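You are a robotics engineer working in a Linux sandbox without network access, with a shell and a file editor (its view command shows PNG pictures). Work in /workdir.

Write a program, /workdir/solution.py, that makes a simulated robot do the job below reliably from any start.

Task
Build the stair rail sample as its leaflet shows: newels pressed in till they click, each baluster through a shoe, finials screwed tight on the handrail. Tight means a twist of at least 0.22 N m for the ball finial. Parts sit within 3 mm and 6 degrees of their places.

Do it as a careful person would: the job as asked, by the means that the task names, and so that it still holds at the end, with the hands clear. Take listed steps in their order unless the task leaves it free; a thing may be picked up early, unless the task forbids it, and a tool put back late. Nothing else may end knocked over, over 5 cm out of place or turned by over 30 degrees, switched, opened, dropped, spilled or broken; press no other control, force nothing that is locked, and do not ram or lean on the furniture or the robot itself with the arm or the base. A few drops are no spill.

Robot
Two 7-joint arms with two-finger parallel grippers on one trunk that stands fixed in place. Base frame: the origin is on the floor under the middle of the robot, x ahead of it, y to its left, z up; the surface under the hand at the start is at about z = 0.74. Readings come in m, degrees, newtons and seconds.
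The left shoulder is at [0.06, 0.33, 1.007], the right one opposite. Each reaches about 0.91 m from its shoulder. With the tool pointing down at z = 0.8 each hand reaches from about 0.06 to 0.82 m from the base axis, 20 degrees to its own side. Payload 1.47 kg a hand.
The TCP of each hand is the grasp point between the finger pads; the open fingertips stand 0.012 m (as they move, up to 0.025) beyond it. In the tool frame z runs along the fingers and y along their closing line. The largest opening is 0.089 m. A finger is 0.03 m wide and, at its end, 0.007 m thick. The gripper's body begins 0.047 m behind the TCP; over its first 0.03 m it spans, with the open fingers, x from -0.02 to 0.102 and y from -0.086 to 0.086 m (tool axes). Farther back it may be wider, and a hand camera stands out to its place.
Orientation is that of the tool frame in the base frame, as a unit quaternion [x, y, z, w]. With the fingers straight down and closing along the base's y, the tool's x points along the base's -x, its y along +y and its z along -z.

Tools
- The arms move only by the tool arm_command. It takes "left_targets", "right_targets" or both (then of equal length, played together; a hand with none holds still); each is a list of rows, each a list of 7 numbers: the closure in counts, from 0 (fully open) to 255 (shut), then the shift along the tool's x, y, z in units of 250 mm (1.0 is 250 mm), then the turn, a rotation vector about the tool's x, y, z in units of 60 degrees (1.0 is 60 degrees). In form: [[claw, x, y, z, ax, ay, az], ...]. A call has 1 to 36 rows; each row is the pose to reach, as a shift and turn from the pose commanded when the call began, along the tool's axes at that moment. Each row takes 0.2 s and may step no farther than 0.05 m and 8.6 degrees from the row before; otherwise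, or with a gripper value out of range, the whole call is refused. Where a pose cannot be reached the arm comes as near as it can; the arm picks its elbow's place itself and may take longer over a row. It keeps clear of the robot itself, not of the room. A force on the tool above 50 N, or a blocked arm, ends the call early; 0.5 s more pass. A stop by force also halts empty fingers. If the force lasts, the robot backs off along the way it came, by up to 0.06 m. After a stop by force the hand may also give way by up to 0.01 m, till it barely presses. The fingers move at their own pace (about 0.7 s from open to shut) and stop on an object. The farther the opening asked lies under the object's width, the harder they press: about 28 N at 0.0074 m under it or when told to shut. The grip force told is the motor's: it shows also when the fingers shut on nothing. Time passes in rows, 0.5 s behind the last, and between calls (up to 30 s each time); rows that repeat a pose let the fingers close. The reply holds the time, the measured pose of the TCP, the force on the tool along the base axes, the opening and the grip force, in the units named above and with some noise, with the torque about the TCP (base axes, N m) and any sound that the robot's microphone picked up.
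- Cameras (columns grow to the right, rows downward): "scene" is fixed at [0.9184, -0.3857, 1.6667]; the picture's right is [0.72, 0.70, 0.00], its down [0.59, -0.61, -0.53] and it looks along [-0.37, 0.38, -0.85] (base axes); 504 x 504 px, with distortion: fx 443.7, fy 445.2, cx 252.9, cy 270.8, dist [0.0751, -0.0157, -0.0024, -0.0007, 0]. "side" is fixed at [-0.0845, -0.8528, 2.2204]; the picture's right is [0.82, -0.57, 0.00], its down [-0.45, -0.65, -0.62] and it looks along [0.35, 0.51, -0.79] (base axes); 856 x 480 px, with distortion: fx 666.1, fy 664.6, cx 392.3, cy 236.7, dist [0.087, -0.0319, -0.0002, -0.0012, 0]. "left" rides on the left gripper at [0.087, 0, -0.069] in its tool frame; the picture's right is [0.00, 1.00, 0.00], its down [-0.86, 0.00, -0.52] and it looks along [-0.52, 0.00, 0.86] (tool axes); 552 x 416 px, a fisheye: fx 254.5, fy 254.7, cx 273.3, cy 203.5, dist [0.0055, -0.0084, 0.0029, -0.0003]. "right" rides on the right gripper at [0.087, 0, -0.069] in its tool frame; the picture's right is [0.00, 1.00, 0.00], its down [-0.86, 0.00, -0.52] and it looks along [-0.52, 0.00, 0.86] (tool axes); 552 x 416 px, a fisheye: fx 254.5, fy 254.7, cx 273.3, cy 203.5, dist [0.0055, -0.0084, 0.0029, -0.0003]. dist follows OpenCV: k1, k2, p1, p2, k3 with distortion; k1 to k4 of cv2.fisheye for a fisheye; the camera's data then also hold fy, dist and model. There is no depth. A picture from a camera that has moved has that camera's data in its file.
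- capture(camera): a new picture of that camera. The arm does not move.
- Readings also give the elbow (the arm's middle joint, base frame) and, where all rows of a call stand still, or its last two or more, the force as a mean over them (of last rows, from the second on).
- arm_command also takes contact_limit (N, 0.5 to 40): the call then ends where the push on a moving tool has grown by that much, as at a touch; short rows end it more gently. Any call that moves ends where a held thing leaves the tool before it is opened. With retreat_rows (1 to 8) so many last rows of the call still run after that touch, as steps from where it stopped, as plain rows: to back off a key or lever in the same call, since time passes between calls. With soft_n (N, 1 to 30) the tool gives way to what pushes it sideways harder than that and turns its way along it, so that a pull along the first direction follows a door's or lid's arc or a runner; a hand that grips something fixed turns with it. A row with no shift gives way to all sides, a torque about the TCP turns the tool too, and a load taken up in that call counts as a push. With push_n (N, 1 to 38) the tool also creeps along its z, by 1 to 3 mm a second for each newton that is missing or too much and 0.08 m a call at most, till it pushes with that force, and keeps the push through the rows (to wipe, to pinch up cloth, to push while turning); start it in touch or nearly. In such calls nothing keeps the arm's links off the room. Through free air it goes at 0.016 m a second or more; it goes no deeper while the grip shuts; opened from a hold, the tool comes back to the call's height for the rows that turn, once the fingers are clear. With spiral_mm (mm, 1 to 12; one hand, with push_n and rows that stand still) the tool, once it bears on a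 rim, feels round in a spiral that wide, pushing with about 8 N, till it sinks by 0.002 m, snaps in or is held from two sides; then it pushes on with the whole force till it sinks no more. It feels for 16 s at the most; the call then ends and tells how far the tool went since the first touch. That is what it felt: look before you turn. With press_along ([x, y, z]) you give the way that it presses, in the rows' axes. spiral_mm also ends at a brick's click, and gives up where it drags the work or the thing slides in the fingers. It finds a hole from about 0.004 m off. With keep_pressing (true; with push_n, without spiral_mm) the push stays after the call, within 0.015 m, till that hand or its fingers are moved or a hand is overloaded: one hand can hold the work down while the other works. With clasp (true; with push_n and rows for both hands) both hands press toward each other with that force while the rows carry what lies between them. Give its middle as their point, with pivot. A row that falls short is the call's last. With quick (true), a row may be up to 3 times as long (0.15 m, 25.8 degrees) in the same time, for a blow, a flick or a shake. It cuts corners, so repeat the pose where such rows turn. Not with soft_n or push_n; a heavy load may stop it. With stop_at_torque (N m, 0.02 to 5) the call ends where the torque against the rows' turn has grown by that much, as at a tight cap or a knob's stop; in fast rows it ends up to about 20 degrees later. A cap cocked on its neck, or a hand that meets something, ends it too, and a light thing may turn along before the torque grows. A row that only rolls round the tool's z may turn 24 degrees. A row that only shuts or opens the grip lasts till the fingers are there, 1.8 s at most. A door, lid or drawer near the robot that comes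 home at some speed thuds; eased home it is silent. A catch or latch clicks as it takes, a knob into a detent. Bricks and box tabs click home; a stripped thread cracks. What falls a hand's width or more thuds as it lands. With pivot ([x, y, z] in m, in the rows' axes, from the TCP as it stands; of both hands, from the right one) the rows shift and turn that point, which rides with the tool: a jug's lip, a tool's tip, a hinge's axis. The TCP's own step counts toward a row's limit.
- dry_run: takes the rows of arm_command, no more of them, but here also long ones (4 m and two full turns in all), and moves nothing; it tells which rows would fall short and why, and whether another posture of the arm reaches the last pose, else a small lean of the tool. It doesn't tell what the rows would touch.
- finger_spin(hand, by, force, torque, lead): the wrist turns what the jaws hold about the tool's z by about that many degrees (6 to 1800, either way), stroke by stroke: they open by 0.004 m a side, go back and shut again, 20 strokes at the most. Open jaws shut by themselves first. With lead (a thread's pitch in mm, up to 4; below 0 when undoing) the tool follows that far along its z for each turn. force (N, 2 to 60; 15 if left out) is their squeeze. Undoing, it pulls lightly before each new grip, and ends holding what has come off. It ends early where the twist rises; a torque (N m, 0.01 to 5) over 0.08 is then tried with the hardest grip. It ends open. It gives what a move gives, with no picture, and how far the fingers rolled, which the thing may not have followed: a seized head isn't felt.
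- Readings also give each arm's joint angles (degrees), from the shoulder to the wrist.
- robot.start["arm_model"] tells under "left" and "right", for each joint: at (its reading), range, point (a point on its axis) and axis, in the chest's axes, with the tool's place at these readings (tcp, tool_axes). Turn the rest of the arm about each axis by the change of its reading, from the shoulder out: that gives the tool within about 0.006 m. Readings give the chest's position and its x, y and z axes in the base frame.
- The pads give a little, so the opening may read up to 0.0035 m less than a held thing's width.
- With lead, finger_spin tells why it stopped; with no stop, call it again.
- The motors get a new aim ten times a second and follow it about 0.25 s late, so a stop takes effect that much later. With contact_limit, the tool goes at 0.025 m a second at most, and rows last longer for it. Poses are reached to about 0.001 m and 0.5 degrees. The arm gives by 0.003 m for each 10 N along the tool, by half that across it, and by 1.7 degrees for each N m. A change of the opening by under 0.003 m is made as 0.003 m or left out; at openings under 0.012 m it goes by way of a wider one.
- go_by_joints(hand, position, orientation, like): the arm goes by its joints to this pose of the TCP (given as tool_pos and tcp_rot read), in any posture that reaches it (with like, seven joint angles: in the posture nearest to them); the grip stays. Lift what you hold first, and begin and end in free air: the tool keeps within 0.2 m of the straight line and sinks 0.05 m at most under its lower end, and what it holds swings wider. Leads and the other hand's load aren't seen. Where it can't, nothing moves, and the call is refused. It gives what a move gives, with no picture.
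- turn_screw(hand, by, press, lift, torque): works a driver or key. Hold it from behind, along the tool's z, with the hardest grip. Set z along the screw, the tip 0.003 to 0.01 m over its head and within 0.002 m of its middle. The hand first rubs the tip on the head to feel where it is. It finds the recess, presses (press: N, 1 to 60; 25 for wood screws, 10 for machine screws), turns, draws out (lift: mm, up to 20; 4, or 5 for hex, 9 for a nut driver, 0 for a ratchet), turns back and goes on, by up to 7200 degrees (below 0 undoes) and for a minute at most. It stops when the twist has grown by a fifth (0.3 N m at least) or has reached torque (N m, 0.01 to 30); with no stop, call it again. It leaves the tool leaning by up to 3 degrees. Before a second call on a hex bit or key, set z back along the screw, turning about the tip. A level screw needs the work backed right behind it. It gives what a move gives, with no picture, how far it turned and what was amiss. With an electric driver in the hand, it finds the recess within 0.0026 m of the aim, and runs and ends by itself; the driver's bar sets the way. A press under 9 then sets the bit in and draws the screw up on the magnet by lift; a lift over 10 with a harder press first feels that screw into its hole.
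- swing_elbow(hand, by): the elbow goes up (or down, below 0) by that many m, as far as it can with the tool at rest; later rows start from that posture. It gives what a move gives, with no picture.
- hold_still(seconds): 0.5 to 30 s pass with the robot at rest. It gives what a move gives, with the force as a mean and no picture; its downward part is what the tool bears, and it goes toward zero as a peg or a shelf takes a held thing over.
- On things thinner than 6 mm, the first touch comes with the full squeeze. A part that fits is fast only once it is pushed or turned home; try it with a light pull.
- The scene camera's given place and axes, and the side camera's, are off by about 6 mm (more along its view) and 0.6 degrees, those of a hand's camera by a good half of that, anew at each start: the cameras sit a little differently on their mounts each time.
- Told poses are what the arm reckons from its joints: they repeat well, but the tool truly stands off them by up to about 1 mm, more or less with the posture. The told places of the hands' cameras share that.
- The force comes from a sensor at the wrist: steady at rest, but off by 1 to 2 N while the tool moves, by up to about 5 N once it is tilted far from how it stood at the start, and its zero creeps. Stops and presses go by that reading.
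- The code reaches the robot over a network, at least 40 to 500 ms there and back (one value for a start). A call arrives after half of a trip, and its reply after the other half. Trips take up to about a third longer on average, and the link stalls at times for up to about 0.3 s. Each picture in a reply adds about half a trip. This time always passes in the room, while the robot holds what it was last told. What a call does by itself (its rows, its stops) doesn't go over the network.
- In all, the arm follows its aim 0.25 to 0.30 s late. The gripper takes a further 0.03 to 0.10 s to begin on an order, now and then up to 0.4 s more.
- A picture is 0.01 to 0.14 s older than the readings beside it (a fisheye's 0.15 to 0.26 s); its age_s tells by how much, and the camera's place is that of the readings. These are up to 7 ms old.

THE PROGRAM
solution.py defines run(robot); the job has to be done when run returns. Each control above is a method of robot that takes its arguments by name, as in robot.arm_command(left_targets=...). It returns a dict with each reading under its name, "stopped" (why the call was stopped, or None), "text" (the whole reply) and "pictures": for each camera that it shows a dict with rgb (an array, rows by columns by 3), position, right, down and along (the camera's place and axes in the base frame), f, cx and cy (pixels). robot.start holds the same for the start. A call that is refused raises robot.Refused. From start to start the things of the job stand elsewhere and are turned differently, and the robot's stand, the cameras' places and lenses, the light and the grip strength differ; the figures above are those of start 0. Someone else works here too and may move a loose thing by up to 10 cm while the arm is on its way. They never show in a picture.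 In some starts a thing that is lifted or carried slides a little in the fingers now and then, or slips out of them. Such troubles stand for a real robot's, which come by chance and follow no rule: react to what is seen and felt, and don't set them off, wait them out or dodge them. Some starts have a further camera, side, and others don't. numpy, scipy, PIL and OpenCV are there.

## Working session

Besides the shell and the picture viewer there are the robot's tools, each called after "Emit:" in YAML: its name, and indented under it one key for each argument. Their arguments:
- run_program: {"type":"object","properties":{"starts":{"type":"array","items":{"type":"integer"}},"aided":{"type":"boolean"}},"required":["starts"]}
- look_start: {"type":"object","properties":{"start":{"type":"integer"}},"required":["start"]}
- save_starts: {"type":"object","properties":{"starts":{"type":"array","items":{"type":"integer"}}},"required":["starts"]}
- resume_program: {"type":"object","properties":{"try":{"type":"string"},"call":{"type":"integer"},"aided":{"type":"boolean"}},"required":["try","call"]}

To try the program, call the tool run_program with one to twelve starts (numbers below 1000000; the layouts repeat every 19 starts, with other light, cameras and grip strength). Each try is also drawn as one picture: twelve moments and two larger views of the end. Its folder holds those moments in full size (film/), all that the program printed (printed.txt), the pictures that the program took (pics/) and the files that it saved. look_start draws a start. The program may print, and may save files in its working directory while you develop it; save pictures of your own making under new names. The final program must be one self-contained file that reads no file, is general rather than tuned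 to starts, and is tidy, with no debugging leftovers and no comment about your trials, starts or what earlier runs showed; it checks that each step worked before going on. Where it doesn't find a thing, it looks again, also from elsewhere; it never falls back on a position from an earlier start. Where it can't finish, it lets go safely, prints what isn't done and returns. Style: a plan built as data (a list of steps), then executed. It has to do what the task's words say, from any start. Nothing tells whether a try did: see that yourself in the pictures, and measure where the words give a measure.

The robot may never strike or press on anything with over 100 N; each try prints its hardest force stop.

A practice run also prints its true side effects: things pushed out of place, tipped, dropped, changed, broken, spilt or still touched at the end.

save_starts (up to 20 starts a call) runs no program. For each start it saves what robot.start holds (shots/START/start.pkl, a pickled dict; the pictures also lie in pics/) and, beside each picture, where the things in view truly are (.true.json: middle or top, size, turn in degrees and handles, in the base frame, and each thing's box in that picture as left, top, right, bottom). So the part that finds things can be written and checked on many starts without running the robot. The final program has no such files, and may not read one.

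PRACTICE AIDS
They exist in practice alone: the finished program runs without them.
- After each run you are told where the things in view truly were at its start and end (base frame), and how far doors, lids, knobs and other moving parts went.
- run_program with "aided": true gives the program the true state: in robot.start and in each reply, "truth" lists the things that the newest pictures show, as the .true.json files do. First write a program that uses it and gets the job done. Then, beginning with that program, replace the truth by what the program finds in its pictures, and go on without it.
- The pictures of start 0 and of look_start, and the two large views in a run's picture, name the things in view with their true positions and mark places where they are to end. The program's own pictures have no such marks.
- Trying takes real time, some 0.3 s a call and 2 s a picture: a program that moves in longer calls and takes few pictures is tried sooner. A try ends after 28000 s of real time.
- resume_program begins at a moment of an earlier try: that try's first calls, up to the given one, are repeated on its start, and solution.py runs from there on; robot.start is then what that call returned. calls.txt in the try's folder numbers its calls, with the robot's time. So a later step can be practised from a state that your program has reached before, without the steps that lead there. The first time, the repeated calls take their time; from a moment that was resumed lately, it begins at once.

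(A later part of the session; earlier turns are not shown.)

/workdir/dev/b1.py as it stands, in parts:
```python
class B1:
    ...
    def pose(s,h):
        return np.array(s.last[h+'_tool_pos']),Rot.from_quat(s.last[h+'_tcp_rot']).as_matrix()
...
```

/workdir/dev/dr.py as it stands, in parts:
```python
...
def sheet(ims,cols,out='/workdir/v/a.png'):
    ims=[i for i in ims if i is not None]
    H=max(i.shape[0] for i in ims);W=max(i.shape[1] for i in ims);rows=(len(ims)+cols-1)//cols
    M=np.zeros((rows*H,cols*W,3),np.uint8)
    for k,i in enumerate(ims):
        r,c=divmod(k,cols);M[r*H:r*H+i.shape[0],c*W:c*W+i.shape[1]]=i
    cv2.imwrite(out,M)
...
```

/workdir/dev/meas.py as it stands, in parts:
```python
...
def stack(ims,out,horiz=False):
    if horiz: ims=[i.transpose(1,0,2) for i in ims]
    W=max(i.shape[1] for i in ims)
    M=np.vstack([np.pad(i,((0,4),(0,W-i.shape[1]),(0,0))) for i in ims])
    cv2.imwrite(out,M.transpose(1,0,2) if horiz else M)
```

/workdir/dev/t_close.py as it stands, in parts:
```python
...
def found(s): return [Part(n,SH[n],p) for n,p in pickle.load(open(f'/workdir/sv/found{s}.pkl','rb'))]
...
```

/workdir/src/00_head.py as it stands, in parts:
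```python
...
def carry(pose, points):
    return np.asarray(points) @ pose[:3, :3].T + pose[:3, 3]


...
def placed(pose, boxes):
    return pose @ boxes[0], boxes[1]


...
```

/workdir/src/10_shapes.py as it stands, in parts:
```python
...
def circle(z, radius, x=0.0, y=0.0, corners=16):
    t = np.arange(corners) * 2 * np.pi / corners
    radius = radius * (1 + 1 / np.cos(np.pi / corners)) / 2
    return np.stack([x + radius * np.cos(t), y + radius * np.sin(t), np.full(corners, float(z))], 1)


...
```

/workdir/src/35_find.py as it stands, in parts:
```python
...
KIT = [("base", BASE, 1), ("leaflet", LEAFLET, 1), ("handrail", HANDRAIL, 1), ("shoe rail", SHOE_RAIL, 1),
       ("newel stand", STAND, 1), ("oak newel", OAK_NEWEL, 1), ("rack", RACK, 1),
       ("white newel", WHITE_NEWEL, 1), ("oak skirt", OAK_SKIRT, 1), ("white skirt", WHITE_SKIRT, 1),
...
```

```bash
cd /workdir; cat src/50_plan.py; for f in dev/S.py dev/dr.py dev/ed.py dev/t_plan.py dev/t_close.py; do echo "### $f"; cat $f; done; echo '### solution.py'; cat solution.py
```

```text
# ---------------------------------------------------------------- planning grasps and paths

FURNITURE = box_table([(200, 1600, -900, 900, 600, TABLE / MM), (-120, 180, -480, 480, 600, 765),
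                       (-100, 30, -50, 50, 600, 1700), (1060, 1600, -900, 900, 600, 1000),
                       (0, 1600, 860, 1000, 600, 1700), (0, 1600, -1000, -860, 600, 1700)])
COLUMNS = box_table([(-10, 130, y - 70, y + 70, 740, 1080) for y in (-330, 330)])
PLAY = 0.005


class Handling:
    """How a shape is gripped (across its y, on patches x0, x1, z0, z1 in mm) and how it goes into its seat.

    heart is where the pads had best be, need the least patch they cover, entry the way into the seat.
    """

    def __init__(self, shape, width, patches, heart, need, entry, hover=15, leans=range(-180, 180, 5)):
        self.shape, self.width, self.entry, self.hover = shape, width * MM, entry * MM, (entry + hover) * MM
        self.sides = np.array(shape.alike())
        tip, grasps, costs, groups = finger_tip(self.width) / MM, [], [], []
        for group, (lean, (x0, x1, z0, z1)) in enumerate(itertools.product(leans, patches)):
            spots = np.array(list(itertools.product(np.linspace(x0, x1, 15), [0], np.linspace(z0, z1, 15))))
            middle = np.clip([heart[0], 0, heart[1]], spots.min(0), spots.max(0))
            for across, depth in itertools.product((-16, -8, 0, 8, 16), np.arange(-15, tip + 9, 1.5)):
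                grasp = tool_pose(middle, 0, lean) @ shift(across, 0, -depth)
                x, _, z = carry(inverse(grasp), spots).T
                touched = spots[(np.abs(x) < 14) & (z < tip - 1) & (z > tip - 36)]
                area = len(touched) / len(spots) * (x1 - x0) * (z1 - z0)
                if area > need:
                    off = np.linalg.norm(touched.mean(0)[::2] - heart)
                    grasp[:3, 3] *= MM
                    grasps.append(grasp)
                    costs.append(1.5 * need / area + off / 60 + abs(across) / 40 + abs(depth - 5) / 100)
                    groups.append(group)
        self.grasps, self.costs, self.groups = np.array(grasps), np.array(costs), np.array(groups)


def handlings():
    upright = range(-60, 61, 5)
    newel = dict(width=42, heart=(0, 158), need=330, entry=22)
    baluster = dict(width=12.7, patches=[(-6, 6, 152, 182), (-6, 6, 40, 78)], heart=(0, 168), need=150, entry=62,
                    hover=50)
    skirt = dict(width=59, patches=[(-29, 29, 0, 17.5)], heart=(0, 9), need=70, entry=211, hover=12)
    return {handling.shape: handling for handling in [
        Handling(SHOE_RAIL, 46, [(-14, 14, 0, 16)], (0, 8), 150, 15, leans=upright),
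        Handling(HANDRAIL, 50, [(-14, 14, 9, 33)], (0, 20), 330, 53, leans=upright),
        Handling(SHOE, 32, [(-16, 16, 0, 9.5)], (0, 5), 45, 0, hover=30),
        Handling(TWISTED, **baluster), Handling(KNUCKLE, **baluster),
        Handling(WHITE_NEWEL, patches=[(-21, 21, 135, 178), (-21, 21, 85, 125), (-21, 21, 25, 62)], **newel),
        Handling(OAK_NEWEL, patches=[(-21, 21, 148, 178), (-21, 21, 25, 62)], **newel),
        Handling(WHITE_SKIRT, **skirt), Handling(OAK_SKIRT, **skirt),
        Handling(FINIAL, 35, [(-4, 4, 30.4, 38.4)], (0, 34.4), 55, 13)]}


def room_of(parts, *more):
    return joined([FURNITURE, COLUMNS, *more, *(placed(part.pose, part.shape.boxes) for part in parts)])


def hand_gaps(tools, opening, room, far=0.02):
    """The least gap of the fingers and of the rest of the hand to the room, for each tool pose."""
    poses, halves = box_table(gripper_rows(opening))
    found = gaps(tools[:, None] @ poses, halves, room, far)
    return found[:, :4].min(1), found[:, 4:].min(1)


def near(room, point, radius):
    local = np.einsum("ri,rij->rj", point - room[0][:, :3, 3], room[0][:, :3, :3])
    keep = np.linalg.norm(np.maximum(np.abs(local) - room[1], 0), axis=1) < radius
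    return room[0][keep], room[1][keep]


class Site:
    """A pose of a part where it is to be taken or left, with the grasps that have room there."""

    def __init__(self, handling, pose, parts, rise, wanted=None, play=PLAY):
        self.handling, self.pose, self.rise, self.opening = handling, pose, rise, handling.width + 2 * play
        self.around = room_of(parts)
        self.room = room_of([*parts, Part("", handling.shape, pose)])
        self.tools = (pose @ handling.sides)[:, None] @ handling.grasps
        self.costs = np.full(self.tools.shape[:2], np.inf)
        usable = (self.tools[..., 2, 2] < 0.02) & (np.abs(self.tools[..., 2, 1]) < 0.2)
        usable &= True if wanted is None else wanted
        corners = np.array([[x, 0, finger_tip(handling.width), 1] for x in (-0.016, 0.016)])
        usable &= (self.tools[..., 2, :] @ corners.T).min(-1) > TABLE + 0.0015
        if usable.any():
            tools, middle = self.tools[usable], carry(pose, handling.shape.middle)
            fingers, body = hand_gaps(tools, self.opening, near(self.room, middle, 0.35))
            fingers = np.minimum(fingers, hand_gaps(tools, handling.width, near(self.around, middle, 0.2), 0.004)[0])
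            lean = np.arccos(np.clip(-tools[:, 2, 2], -1, 1))
            cost = 2 * np.exp(-body / 0.005) + np.exp(-fingers / 0.001) + 0.35 * lean ** 2
            self.costs[usable] = np.where((fingers > 0.0014) & (body > 0.004), cost, np.inf)
        self.reached = {}

    def reach(self, arm, side, grasps):
        """(posture, strain) for each of the grasps from the given sides."""
        fresh = [key for key in dict.fromkeys(zip(side, grasps)) if (arm, *key) not in self.reached]
        if fresh:
            for key, found in zip(fresh, zip(*arm.chain.postures(self.tools[tuple(np.transpose(fresh))]))):
                self.reached[(arm, *key)] = found
        return [self.reached[(arm, *key)] for key in zip(side, grasps)]

    def visit(self, arm, side, grasp):
        """The ways of the empty and of the laden hand at this grasp, or None where they are not clear."""
        tool, (joints, _) = self.tools[side, grasp], self.reach(arm, [side], [grasp])[0]
        laden = arm.sweep(joints, line(tool, shift(z=self.rise) @ tool), self.handling.width, self.around)
        if laden is None:
            return None
        for back, up in ((0.07, 0), (0.05, 0.04), (0.02, 0.06), (0.045, 0)):
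            outside = shift(z=up) @ tool @ shift(z=-back)
            empty = arm.sweep(joints, line(tool, outside, 0.01), self.opening, self.room)
            if empty is not None and arm.clearance(empty[-1:], self.opening, self.room) > 0.007:
                return Visit(tool, outside, empty[-1], laden[-1], self.opening)
        return None


class Visit:
    """The tool's pose at a grasp, where the empty hand stands before it, and the postures there and above it."""

    def __init__(self, tool, outside, outside_joints, raised_joints, opening):
        self.tool, self.outside, self.opening = tool, outside, opening
        self.outside_joints, self.raised_joints = outside_joints, raised_joints


class Move:
    """One hand takes a part at one site and leaves it at another."""

    def __init__(self, arm, take, leave, target, cost):
        self.arm, self.take, self.leave, self.target, self.cost = arm, take, leave, target, cost


def best_move(arms, here, there):
    """The cheapest move between two sites, or None."""
    handling = here.handling
    both = handling.costs + here.costs[:, None] + there.costs[None]
    choices = []
    for group in np.unique(handling.groups[np.isfinite(both).any((0, 1))]):
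        members = np.flatnonzero(handling.groups == group)
        part = both[..., members]
        choices += [(i, j, members[part[i, j].argmin()]) for i, j in np.argwhere(np.isfinite(part.min(2)))]
    if not choices:
        return None
    sides, ends, grasps = np.transpose(choices)
    ranked = []
    for arm in arms:
        for k, ((first, strain), (last, more)) in enumerate(zip(here.reach(arm, sides, grasps),
                                                                there.reach(arm, ends, grasps))):
            if np.isfinite(strain + more):
                cost = both[choices[k]] + strain + more + 0.1 * np.abs(first - last).max()
                ranked.append((cost, k, arm))
    blocked = set()
    for cost, k, arm in sorted(ranked, key=lambda item: item[:2])[:150]:
        visits = []
        for site, side in ((here, sides[k]), (there, ends[k])):
            key = (site, arm, side, grasps[k])
            visits.append(None if key in blocked else site.visit(*key[1:]))
            if visits[-1] is None:
                blocked.add(key)
                break
        else:
            return Move(arm, *visits, there.pose @ handling.sides[ends[k]] @ inverse(handling.sides[sides[k]]), cost)
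    return None

### dev/S.py
# from S import * : everything in src, plus loaders for saved data
import glob,pickle,time,sys,os
for _f in sorted(glob.glob('/workdir/src/*.py')): exec(compile(open(_f).read(),_f,'exec'))
np.set_printoptions(suppress=True,linewidth=200,precision=4)
def load_view(f,mount=np.eye(4),colour=None):
    d=pickle.load(open(f,'rb')); o=np.array(d['pic']['position'])
    h=min(HANDS,key=lambda h:np.linalg.norm(o-d['cmd'][h][0]))
    v=View(d['pic'],frame(d['cmd'][h][1],d['cmd'][h][0]),d['last'][h+'_grip_width'],mount,colour); v.hand=h; v.name=f
    return v
def survey(s,fresh=False):
    f=f'/workdir/sv/cal{s}.pkl'; out=[]
    cal=pickle.load(open(f,'rb')) if os.path.exists(f) and not fresh else {}
    for h in 'LR':
        vs=[load_view(f'/workdir/sv/{s}/{h}{k}.pkl',*cal.get(h,(np.eye(4),None))[:2]) for k in range(8)]
        if h not in cal:
            col=np.median([v.table_colour() for v in vs],0)
            for v in vs: v.balance(col)
            m,e=calibrate(vs); cal[h]=(m,col,e)
            pickle.dump(cal,open(f,'wb'))
        out+=vs
    return out,cal
### dev/dr.py
from S import *
COL={0:(0,255,0),1:(255,128,0),2:(255,0,255)}
def draw(view,items,scale=3,crop=None,others=(),gam=1.0):
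    im=cv2.resize((255*(np.clip(view.rgb[...,::-1],0,255)/255)**gam).astype(np.uint8),None,fx=scale,fy=scale,interpolation=cv2.INTER_CUBIC)
    px=[]
    for shape,pose in items:
        o=Outline(shape,pose,view,others,3)
        if not o.count: continue
        px.append(o.pixels)
        for p,k in zip(o.pixels,o.kind):
            cv2.circle(im,tuple(np.round(((p+.5)*scale-.5)*4).astype(int)),5,COL[k],-1,cv2.LINE_AA,2)
    if crop:
        if not px: return None
        px=np.concatenate(px);c=(px.min(0)+px.max(0))/2*scale;w,h=crop
        x0=int(np.clip(c[0]-w/2,0,max(0,im.shape[1]-w)));y0=int(np.clip(c[1]-h/2,0,max(0,im.shape[0]-h)))
        im=im[y0:y0+h,x0:x0+w]
    return im
def sheet(ims,cols,out='/workdir/v/a.png'):
    ims=[i for i in ims if i is not None]
    H=max(i.shape[0] for i in ims);W=max(i.shape[1] for i in ims);rows=(len(ims)+cols-1)//cols
    M=np.zeros((rows*H,cols*W,3),np.uint8)
    for k,i in enumerate(ims):
        r,c=divmod(k,cols);M[r*H:r*H+i.shape[0],c*W:c*W+i.shape[1]]=i
    cv2.imwrite(out,M)
def mosaic(views,z,step=0.002,ch=None):
    g=table_grid(step,z);acc=0;W=0
    for v in views:
        px=v.project(g);d=unit(g-v.eye);w=v.read(v.free,px,cv2.INTER_NEAREST)*np.clip(-d[...,2]-0.5,0,1)**2
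        acc=acc+v.read(v.tones if ch is None else ch(v),px)*w[...,None];W=W+w
    return acc/(W[...,None]+1e-6)
def tone_img(t):
    L,C=t[...,0],t[...,1]
    return np.clip(np.dstack([L-C/2,L,L+C/2])*140,0,255).astype(np.uint8)[::-1,::-1]
def rect(view,pose,o,a,b,ra,rb,res=0.2,gam=1.0):
    """picture of the plane o + u a + v b (mm, part frame), u in ra, v in rb, with a grid"""
    u=np.arange(ra[0],ra[1],res);v=np.arange(rb[0],rb[1],res)[::-1]
    P=(np.array(o)+u[None,:,None]*np.array(a)+v[:,None,None]*np.array(b))*MM
    im=view.read(view.rgb,view.project(carry(pose,P)),cv2.INTER_CUBIC)[...,::-1]
    im=np.ascontiguousarray((255*(np.clip(im,0,255)/255)**gam).astype(np.uint8))
    X=lambda k:int(round((k-u[0])/res));Y=lambda k:int(round((v[0]-k)/res));g=10 if res<0.45 else 20
    for i in range(-400,401,g):
        if 0<=X(i)<len(u): cv2.putText(im,str(i),(X(i)-8,10),0,0.35,(255,0,0),1)
        if 0<=Y(i)<len(v): cv2.putText(im,str(i),(0,Y(i)+4),0,0.35,(255,0,0),1)
        for j in range(-400,401,g):
            if 0<=X(i)<len(u) and 0<=Y(j)<len(v): im[Y(j):Y(j)+2,X(i):X(i)+2]=(255,255,0)
    return im
def vstack(ims,out='/workdir/v/a.png'):
    W=max(i.shape[1] for i in ims);cv2.imwrite(out,np.vstack([np.pad(i,((0,4),(0,W-i.shape[1]),(0,0))) for i in ims]))
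def hstack(ims):
    H=max(i.shape[0] for i in ims);return np.hstack([np.pad(i,((0,H-i.shape[0]),(0,4),(0,0))) for i in ims])
### dev/ed.py
def edit(p,*pairs):
    p='/workdir/'+p
    s=open(p).read()
    for a,b in pairs:
        assert s.count(a)==1,(s.count(a),a)
        s=s.replace(a,b)
    open(p,'w').write(s)
### dev/t_plan.py
import sys;sys.path.insert(0,'/workdir/dev')
from t_close import *
def seat(x,z): return shift(x*MM,0,z*MM)
STEPS=[('shoe rail',0,32)]+[('shoe',x,48) for x in BALUSTER_HOLES]+[(n+' baluster',x,8) for n,x in zip(('twisted','knuckle','knuckle','twisted'),BALUSTER_HOLES)]+[('white newel',-170,10),('oak newel',170,10),('white skirt',-170,32),('oak skirt',170,32),('handrail',0,190),('finial',-170,230),('finial',170,230)]
def lean(T): return int(round(np.degrees(np.arccos(-T[2,2]))*np.sign(T[2,0]+1e-9)))
if __name__=='__main__':
  t=time.time();H=handlings();print({k:len(h.grasps) for k,h in zip(range(99),H.values())},time.time()-t)
  for s in map(int,sys.argv[1:]):
    start=pickle.load(open(f'/workdir/shots/{s}/start.pkl','rb'));arms=[Arm(h,start) for h in HANDS]
    P=found(s);base=P[0];out=[];t0=time.time()
    for name,x,z in STEPS:
        best=None;t=time.time();opts=[p for p in P if p.name==name and p.seat is None]
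        for p in opts:
            h=H[p.shape];oth=[o for o in P if o is not p]
            m=best_move(arms,Site(h,p.pose,oth,0.05),Site(h,base.pose@seat(x,z),oth,h.hover))
            if m and (best is None or m.cost<best[0].cost): best=(m,p)
        p=best[1] if best else opts[0]
        p.seat=seat(x,z);p.pose=base.pose@p.seat
        out.append(f"{name[:2]}{name.split()[-1][0]}:"+(f"{best[0].arm.name[0]}{lean(best[0].take.tool)},{lean(best[0].leave.tool)}({best[0].cost:.1f})" if best else 'NONE'))
    print(s,*out,round(time.time()-t0),flush=True)
### dev/t_close.py
import sys;sys.path.insert(0,'/workdir/dev')
from dr import *
from t_find import ORDER,yaw_of
SH={n:s for n,s,_ in ORDER}
def found(s): return [Part(n,SH[n],p) for n,p in pickle.load(open(f'/workdir/sv/found{s}.pkl','rb'))]
_c={}
def close(s,name):
    if s not in _c: _c[s]=pickle.load(open(f'/workdir/sv/cal{s}.pkl','rb'))
    f=f'/workdir/runs/005_start{s}/{name}.pkl';h=load_view(f).hand[0].upper()
    return load_view(f,*_c[s][h][:2])
def show(s,pname,names,idx=0,scale=3,crop=(600,450),gam=1,free=None,pose=None):
    P=found(s);part=[p for p in P if p.name==pname][idx];oth=[p for p in P if p is not part and p.name!='rack'];ims=[]
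    vs=[close(s,n) for n in names]
    p0=part.pose if pose is None else pose
    for v in vs:
        p=fit(part.shape,p0,[v],on_table(3,3) if free is None else free,oth)
        print(pname,v.name[-12:],np.round((p[:3,3]-p0[:3,3])*1000,1),round(angle_between(p,p0),1),np.round(support(part.shape,p,[v],oth),2))
        ims.append(draw(v,[(part.shape,p)],scale,crop,oth,gam))
    return ims
### solution.py
import numpy as np, time, pickle
from scipy.spatial.transform import Rotation as Rot
import cv2
def Rz(d): return Rot.from_euler('z',d,degrees=True).as_matrix()
def Ry(d): return Rot.from_euler('y',d,degrees=True).as_matrix()
def Rx(d): return Rot.from_euler('x',d,degrees=True).as_matrix()
DOWN=np.diag([-1.,1,-1])
class B:
    def __init__(s,robot):
        s.r=robot; s.last=robot.start; s.claw={'left':0,'right':0}; s.n=0
    def pose(s,h):
        return np.array(s.last[h+'_tool_pos']),Rot.from_quat(s.last[h+'_tcp_rot']).as_matrix()
    def move(s,h,p,R=None,claw=None,step=0.04,astep=8,**kw):
        p0,R0=s.pose(h)
        if R is None: R=R0
        if claw is not None: s.claw[h]=claw
        d=R0.T@(np.array(p)-p0); rv=Rot.from_matrix(R0.T@R).as_rotvec(degrees=True)
        n=int(max(1,np.ceil(np.linalg.norm(d)/step),np.ceil(np.linalg.norm(rv)/astep)))
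        rows=[[s.claw[h],*(d*k/n/0.25),*(rv*k/n/60)] for k in range(1,n+1)]
        rows=[[float(x) for x in r] for r in rows]
        t=time.time()
        s.last=s.r.arm_command(**{h+'_targets':rows},**kw)
        p1,R1=s.pose(h)
        print('move',h,np.round(p,4),'err',np.round((p1-p)*1000,1),np.round(Rot.from_matrix(R1@R.T).as_rotvec(degrees=True),2),s.last['stopped'],list(s.last.get('pictures',{})),'J',s.last[h+'_joint angles'],'t',s.last['time_s'],round(time.time()-t,2))
        return s.last
    def snap(s,cam,name):
        t=time.time()
        r=s.r.capture(camera=cam)
        pic=r['pictures'][cam]
        cv2.imwrite(name+'.png',pic['rgb'][...,::-1])
        pickle.dump({k:(dict(v) if k=='pic' else v) for k,v in dict(pic=pic,truth=r.get('truth'),text=r['text']).items()},open(name+'.pkl','wb'))
        print('snap',name,round(time.time()-t,2))
        return pic
def skew_rot(axis,ang):
    K=np.array([[0,-axis[2],axis[1]],[axis[2],0,-axis[0]],[-axis[1],axis[0],0]])
    return np.eye(3)+np.sin(ang)[:,None,None]*K+(1-np.cos(ang))[:,None,None]*(K@K)
class Chain:
    def __init__(s,m,chest):
        s.at=np.radians(m['at']);s.lim=np.radians(m['range']);s.pt=np.array(m['point'])+chest
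        s.ax=np.array(m['axis']);s.ax/=np.linalg.norm(s.ax,axis=1,keepdims=True)
        s.p0=np.array(m['tcp'])+chest;U,_,V=np.linalg.svd(np.array(m['tool_axes']).T);s.R0=U@V
    def fk(s,q):
        q=np.atleast_2d(q);n=len(q);R=np.tile(np.eye(3),(n,1,1));t=np.zeros((n,3));P=[];A=[]
        for i in range(7):
            p=R@s.pt[i]+t;P.append(p);A.append(R@s.ax[i])
            R=R@skew_rot(s.ax[i],q[:,i]-s.at[i]);t=p-R@s.pt[i]
        return R@s.p0+t,R@s.R0,np.stack(P,1),np.stack(A,1)
    def ik(s,p,R,q0,it=60,pull=0.0):
        q=np.array(np.atleast_2d(q0),float)
        for k in range(it):
            pc,Rc,P,A=s.fk(q)
            e=np.c_[p-pc,0.25*Rot.from_matrix(R@Rc.transpose(0,2,1)).as_rotvec()]
            e*=np.minimum(1,0.1/(np.linalg.norm(e,axis=1,keepdims=True)+1e-9))
            J=np.concatenate([np.cross(A,pc[:,None]-P),0.25*A],2).transpose(0,2,1)
            Ji=J.transpose(0,2,1)@np.linalg.inv(J@J.transpose(0,2,1)+1e-4*np.eye(6))
            dq=(Ji@e[...,None])[...,0]
            if pull and k<it-8:
                g=-pull*q*np.array([0,0,1,0,.3,0,.1]);dq+=g-(Ji@(J@g[...,None]))[...,0]
            q=np.clip(q+dq,s.lim[:,0]+.05,s.lim[:,1]-.05)
        pc,Rc,_,_=s.fk(q)
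        return q,np.linalg.norm(p-pc,axis=1)+0.25*Rot.from_matrix(R@Rc.transpose(0,2,1)).magnitude()
    def best(s,p,R):
        az=np.arctan2(p[1]-s.pt[0][1],p[0]-s.pt[0][0])*s.ax[0][2]
        q0=np.array([[az,0.2,0,1.7,0,j6,j7] for j6 in (1.2,-0.5) for j7 in (-2,0,2)])
        q,e=s.ik(p,R,q0,pull=0.3)
        c=e*1000+np.abs(q[:,2])+np.abs(q[:,4])*.3+np.abs(q[:,6])*.1
        k=c.argmin();return q[k],e[k]
def ori(yaw,tilt=0): return Rz(yaw)@DOWN@Ry(tilt)
class B1:
    def __init__(s,robot):
        s.r=robot; s.last=robot.start; s.claw={'left':0,'right':0}
        s.C={h:Chain(robot.start['arm_model'][h],np.array(robot.start['chest position'])) for h in s.claw}
        s.cmd={h:s.pose(h) for h in s.claw}; s.f=open('log.txt','w')
    def log(s,*a): print(*a,file=s.f,flush=True)
    def pose(s,h):
        return np.array(s.last[h+'_tool_pos']),Rot.from_quat(s.last[h+'_tcp_rot']).as_matrix()
    def rep(s,tag,h,t):
        p,R=s.cmd[h];p1,R1=s.pose(h)
        s.log(tag,h,np.round(p,4),'err',np.round((p1-p)*1000,1),np.round(Rot.from_matrix(R1@R.T).as_rotvec(degrees=True),2),s.last['stopped'],'J',s.last[h+'_joint angles'],'F',s.last[h+'_force'],'w',s.last[h+'_grip_width'],'t',s.last['time_s'],round(time.time()-t,2))
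    def move(s,h,p,R=None,claw=None,step=0.04,astep=8,hold=0,**kw):
        p0,R0=s.cmd[h]
        if R is None: R=R0
        if claw is not None: s.claw[h]=claw
        d=R0.T@(np.array(p)-p0); rv=Rot.from_matrix(R0.T@R).as_rotvec(degrees=True)
        n=int(max(1,np.ceil(np.linalg.norm(d)/step),np.ceil(np.linalg.norm(rv)/astep)))
        rows=[[s.claw[h],*(d*k/n/0.25),*(rv*k/n/60)] for k in list(range(1,n+1))+[n]*hold]
        rows=[[float(x) for x in r] for r in rows]
        t=time.time()
        s.last=s.r.arm_command(**{h+'_targets':rows},**kw)
        s.cmd[h]=(np.array(p,float),R); s.rep('move',h,t)
        if s.last['stopped'] or kw: s.log(s.last['text'])
        if s.last['stopped']: s.cmd[h]=s.pose(h)
        return s.last
    def go(s,h,p,R):
        q,e=s.C[h].best(np.array(p),R); t=time.time()
        if e>0.001: s.log('unreach',p,e); return False
        try: s.last=s.r.go_by_joints(hand=h,position=[float(x) for x in p],orientation=[float(x) for x in Rot.from_matrix(R).as_quat()],like=[float(x) for x in np.degrees(q)])
        except s.r.Refused as e: s.log('refused',e); return False
        s.cmd[h]=(np.array(p,float),R); s.rep('go',h,t); s.log('   like',np.round(np.degrees(q),1),[k for k in s.last if k not in s.r.start]); return True
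    def snap(s,cam,name):
        r=s.r.capture(camera=cam); pic=r['pictures'][cam]
        cv2.imwrite(name+'.png',pic['rgb'][...,::-1])
        pickle.dump(dict(pic=dict(pic),truth=r.get('truth'),cmd=dict(s.cmd),last={k:v for k,v in s.last.items() if k!='pictures'}),open(name+'.pkl','wb'))
        if cam in s.cmd:
            p,R=s.cmd[cam]
            s.log('snap',name,np.round(R.T@(pic['position']-p)*1000,2),np.round(R.T@pic['along'],4),np.round(R.T@pic['right'],4),pic['age_s'])
        return pic
    def peek(s,h,target,yaw,tilt,dist,name,zmin=0.80,shifts=((0,0,0),)):
        R=ori(yaw,tilt);cam=np.array([0.087,0,-0.069]); ax=np.array([-0.44,0,0.898])
        p=np.array(target)-R@(cam+ax*dist); p[2]=max(p[2],zmin)
        hi=np.array([p[0],p[1],max(p[2],1.04)])
        if not s.go(h,hi,R): return
        for k,d in enumerate(shifts):
            s.move(h,p+d,hold=3); s.snap(h,f'{name}{k}')
        s.move(h,hi)
VIEWS=[(0.60,0.36,20),(0.66,0.28,90),(0.45,0.30,90),(0.58,0.10,180),(0.62,0.42,180),(0.66,0.35,270),(0.55,0.12,270),(0.45,0.42,270)]
def run(robot):
    b=B1(robot)
    b.go('right',[0.30,-0.5,1.1],ori(180))
    for h,sg in (('left',1),('right',-1)):
        for k,(x,y,yaw) in enumerate(VIEWS):
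            if b.go(h,[x,y*sg,1.04],ori(yaw*sg,0)):
                b.last=robot.hold_still(seconds=0.5)
                b.snap(h,h[0].upper()+str(k))
        b.go(h,[0.30,0.5*sg,1.1],ori(180))
    b.snap('scene','scene')
    if robot.start['truth'][0]['centre'][:2] in ([0.557,0.087],[0.504,0.094]):
        b.go('left',[0.5,0.08,1.05],ori(180))
        b.go('right',[0.5,-0.12,1.17],ori(90,-59))
        b.move('right',b.cmd['right'][0],hold=2)
        b.snap('right','g0')
        b.move('left',b.cmd['left'][0],claw=160,hold=5);b.snap('right','g1')
        b.move('left',b.cmd['left'][0],ori(90),claw=0,hold=3);b.snap('right','g2')
        for c in (60,120,180,220,255):
            b.move('left',b.cmd['left'][0],claw=c,hold=5);b.snap('right',f'g2_{c}');b.snap('left',f'own{c}')
        b.move('left',b.cmd['left'][0],ori(180),claw=0,hold=3);b.move('left',b.cmd['left'][0],ori(270),claw=0,hold=3);b.snap('right','g4')
        b.move('left',[0.5,0.2,1.05],ori(180),claw=0,hold=3);b.snap('right','g5')
```

View /workdir/start0/pics/000_scene.png

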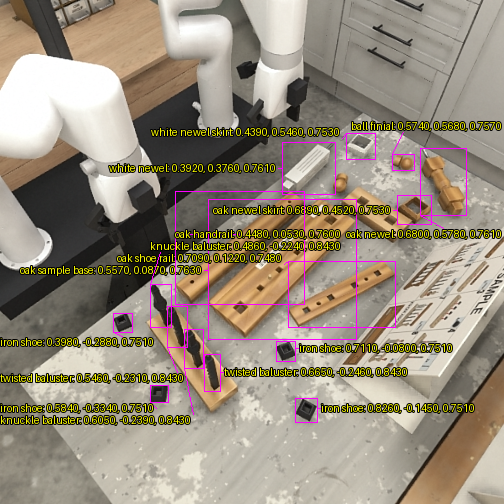

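```bash
cd /workdir; cat > dev/maps.py <<'EOF'
import sys;sys.path.insert(0,'/workdir/dev')
from t_close import *
def topmap(P,sc=330,title=''):
    W,H=int(1.5*sc),int(0.95*sc)
    im=np.full((H,W,3),235,np.uint8)
    def px(p): return np.stack([(0.75-p[...,1])*sc,(1.0-p[...,0])*sc],-1).round().astype(np.int32)
    for y in (-.33,.33): cv2.circle(im,tuple(px(np.array([0.06,y]))),20,(120,120,120),-1)
    for p in P:
        c={WOOD:(60,140,210),IRON:(30,30,30),WHITE:(255,200,150)}[p.shape.material]
        if p.name in('rack','newel stand'): c=(150,190,150)
        for b,h in zip(*placed(p.pose,p.shape.boxes)):
            cs=carry(b,np.array(list(itertools.product(*[(-k,k) for k in h]))))
            cv2.fillConvexPoly(im,cv2.convexHull(px(cs)),c)
        if 'newel' in p.name and 'stand' not in p.name and p.pose[2,2]>0.9: cv2.circle(im,tuple(px(p.pose[:3,3])),5,(0,0,255),-1)
        if p.name=='base': cv2.circle(im,tuple(px(carry(p.pose,(-0.17,0,0)))),5,(255,255,255),-1)
    cv2.putText(im,title,(5,20),0,0.7,(0,0,255),2)
    return im
if __name__=='__main__':
    ss=list(map(int,sys.argv[1:]))
    sheet([topmap(found(s),title=str(s)) for s in ss],4)
EOF
python3 dev/maps.py $(seq 0 18)
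```

```text
(no output)
```

View /workdir/v/a.png

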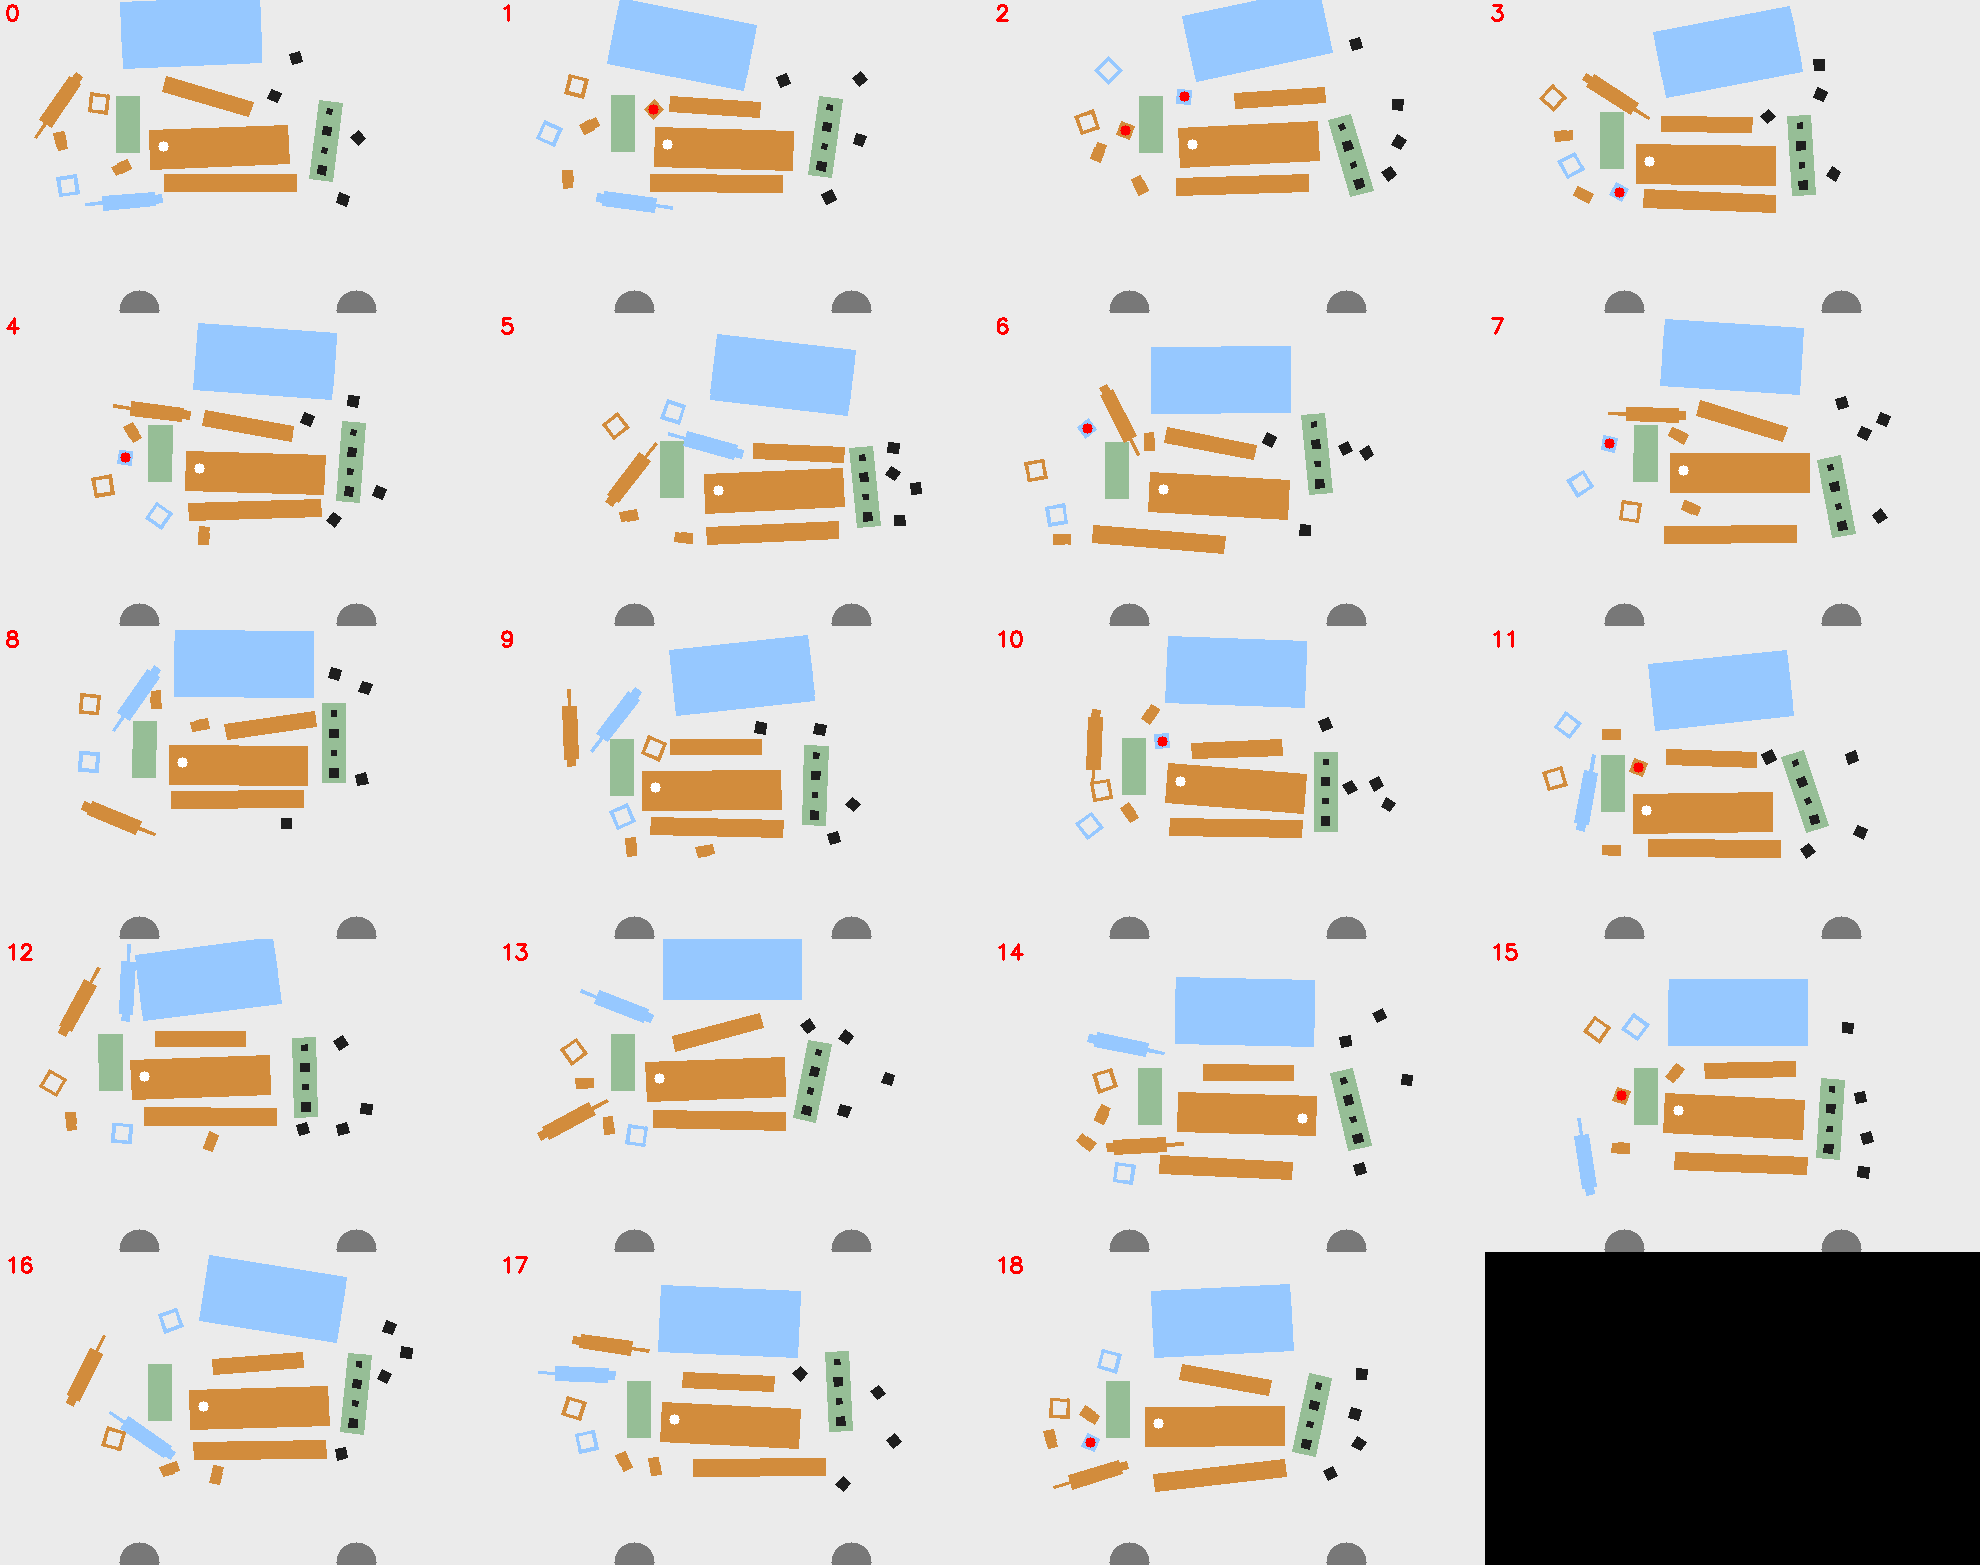

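```bash
cd /workdir; export OMP_NUM_THREADS=1 OPENBLAS_NUM_THREADS=1; sed -i 's/np.arccos(-T\[2,2\])/np.arccos(np.clip(-T[2,2],-1,1))/' dev/t_plan.py; python3 -m cProfile -s tottime dev/t_plan.py 0 | head -30; grep -h -A1 '^go' runs/004_start3/log.txt | head -20; ls runs | sed 's/_start.*//' | uniq -c
```

```text
{0: 2701, 1: 1425, 2: 10054, 3: 10523, 4: 10523, 5: 22860, 6: 14400, 7: 10456, 8: 10456, 9: 4104} 12.346550703048706
0 shr:l0,0(1.3) shs:l0,0(1.0) shs:r0,0(0.9) shs:r0,0(1.0) shs:NONE twb:r20,20(1.6) knb:r5,5(1.4) knb:r0,0(1.4) twb:r0,0(1.3) whn:l-35,55(2.7) oan:l10,-80(2.5) whs:l-40,-40(3.3) oas:NONE hah:r0,0(1.2) fif:l-28,60(2.6) fif:l8,-80(3.3) 131
         13035388 function calls (13019062 primitive calls) in 144.580 seconds

   Ordered by: internal time

   ncalls  tottime  percall  cumtime  percall filename:lineno(function)
    10094   65.003    0.006   65.003    0.006 {built-in method numpy._core._multiarray_umath.c_einsum}
      492   38.113    0.077  122.859    0.250 00_head.py:90(gaps)
   138252   14.912    0.000   14.912    0.000 {method 'reduce' of 'numpy.ufunc' objects}
   103760    4.464    0.000   14.320    0.000 _linalg.py:2623(norm)
       10    2.511    0.251   12.321    1.232 50_plan.py:17(__init__)
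   318507    2.409    0.000    4.395    0.000 00_head.py:37(turn)
     5185    1.906    0.000    2.380    0.000 40_chain.py:17(forward)
   857076    1.305    0.000    1.788    0.000 _twodim_base_impl.py:176(eye)
      827    1.253    0.002    6.360    0.008 40_chain.py:31(solve)
     1446    1.182    0.001    1.182    0.001 {method 'nonzero' of 'numpy.ndarray' objects}
      247    1.057    0.004  124.044    0.502 50_plan.py:59(hand_gaps)
     3627    1.016    0.000    1.060    0.000 _linalg.py:1689(svd)
   801206    1.015    0.000    2.645    0.000 00_head.py:27(frame)
   159328    0.881    0.000    0.901    0.000 00_head.py:45(carry)
   159200    0.684    0.000    5.670    0.000 00_head.py:71(tool_pose)
   159220    0.565    0.000    1.055    0.000 00_head.py:41(inverse)
     4013    0.505    0.000    0.549    0.000 _linalg.py:557(inv)
   862261    0.322    0.000    0.322    0.000 {built-in method numpy.zeros}
    98330    0.290    0.000    0.803    0.000 _methods.py:117(_mean)
   637214    0.287    0.000    0.917    0.000 __init__.py:164(match)
   638186    0.268    0.000    0.444    0.000 __init__.py:330(_compile)
       50    0.267    0.005  124.273    2.485 50_plan.py:75(__init__)
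   637706    0.229    0.000    0.229    0.000 {method 'match' of 're.Pattern' objects}
      1 002
      1 003
      4 004
      4 005
     10 006
      9 007grep: runs/004_start3/log.txt: No such file or directory
```

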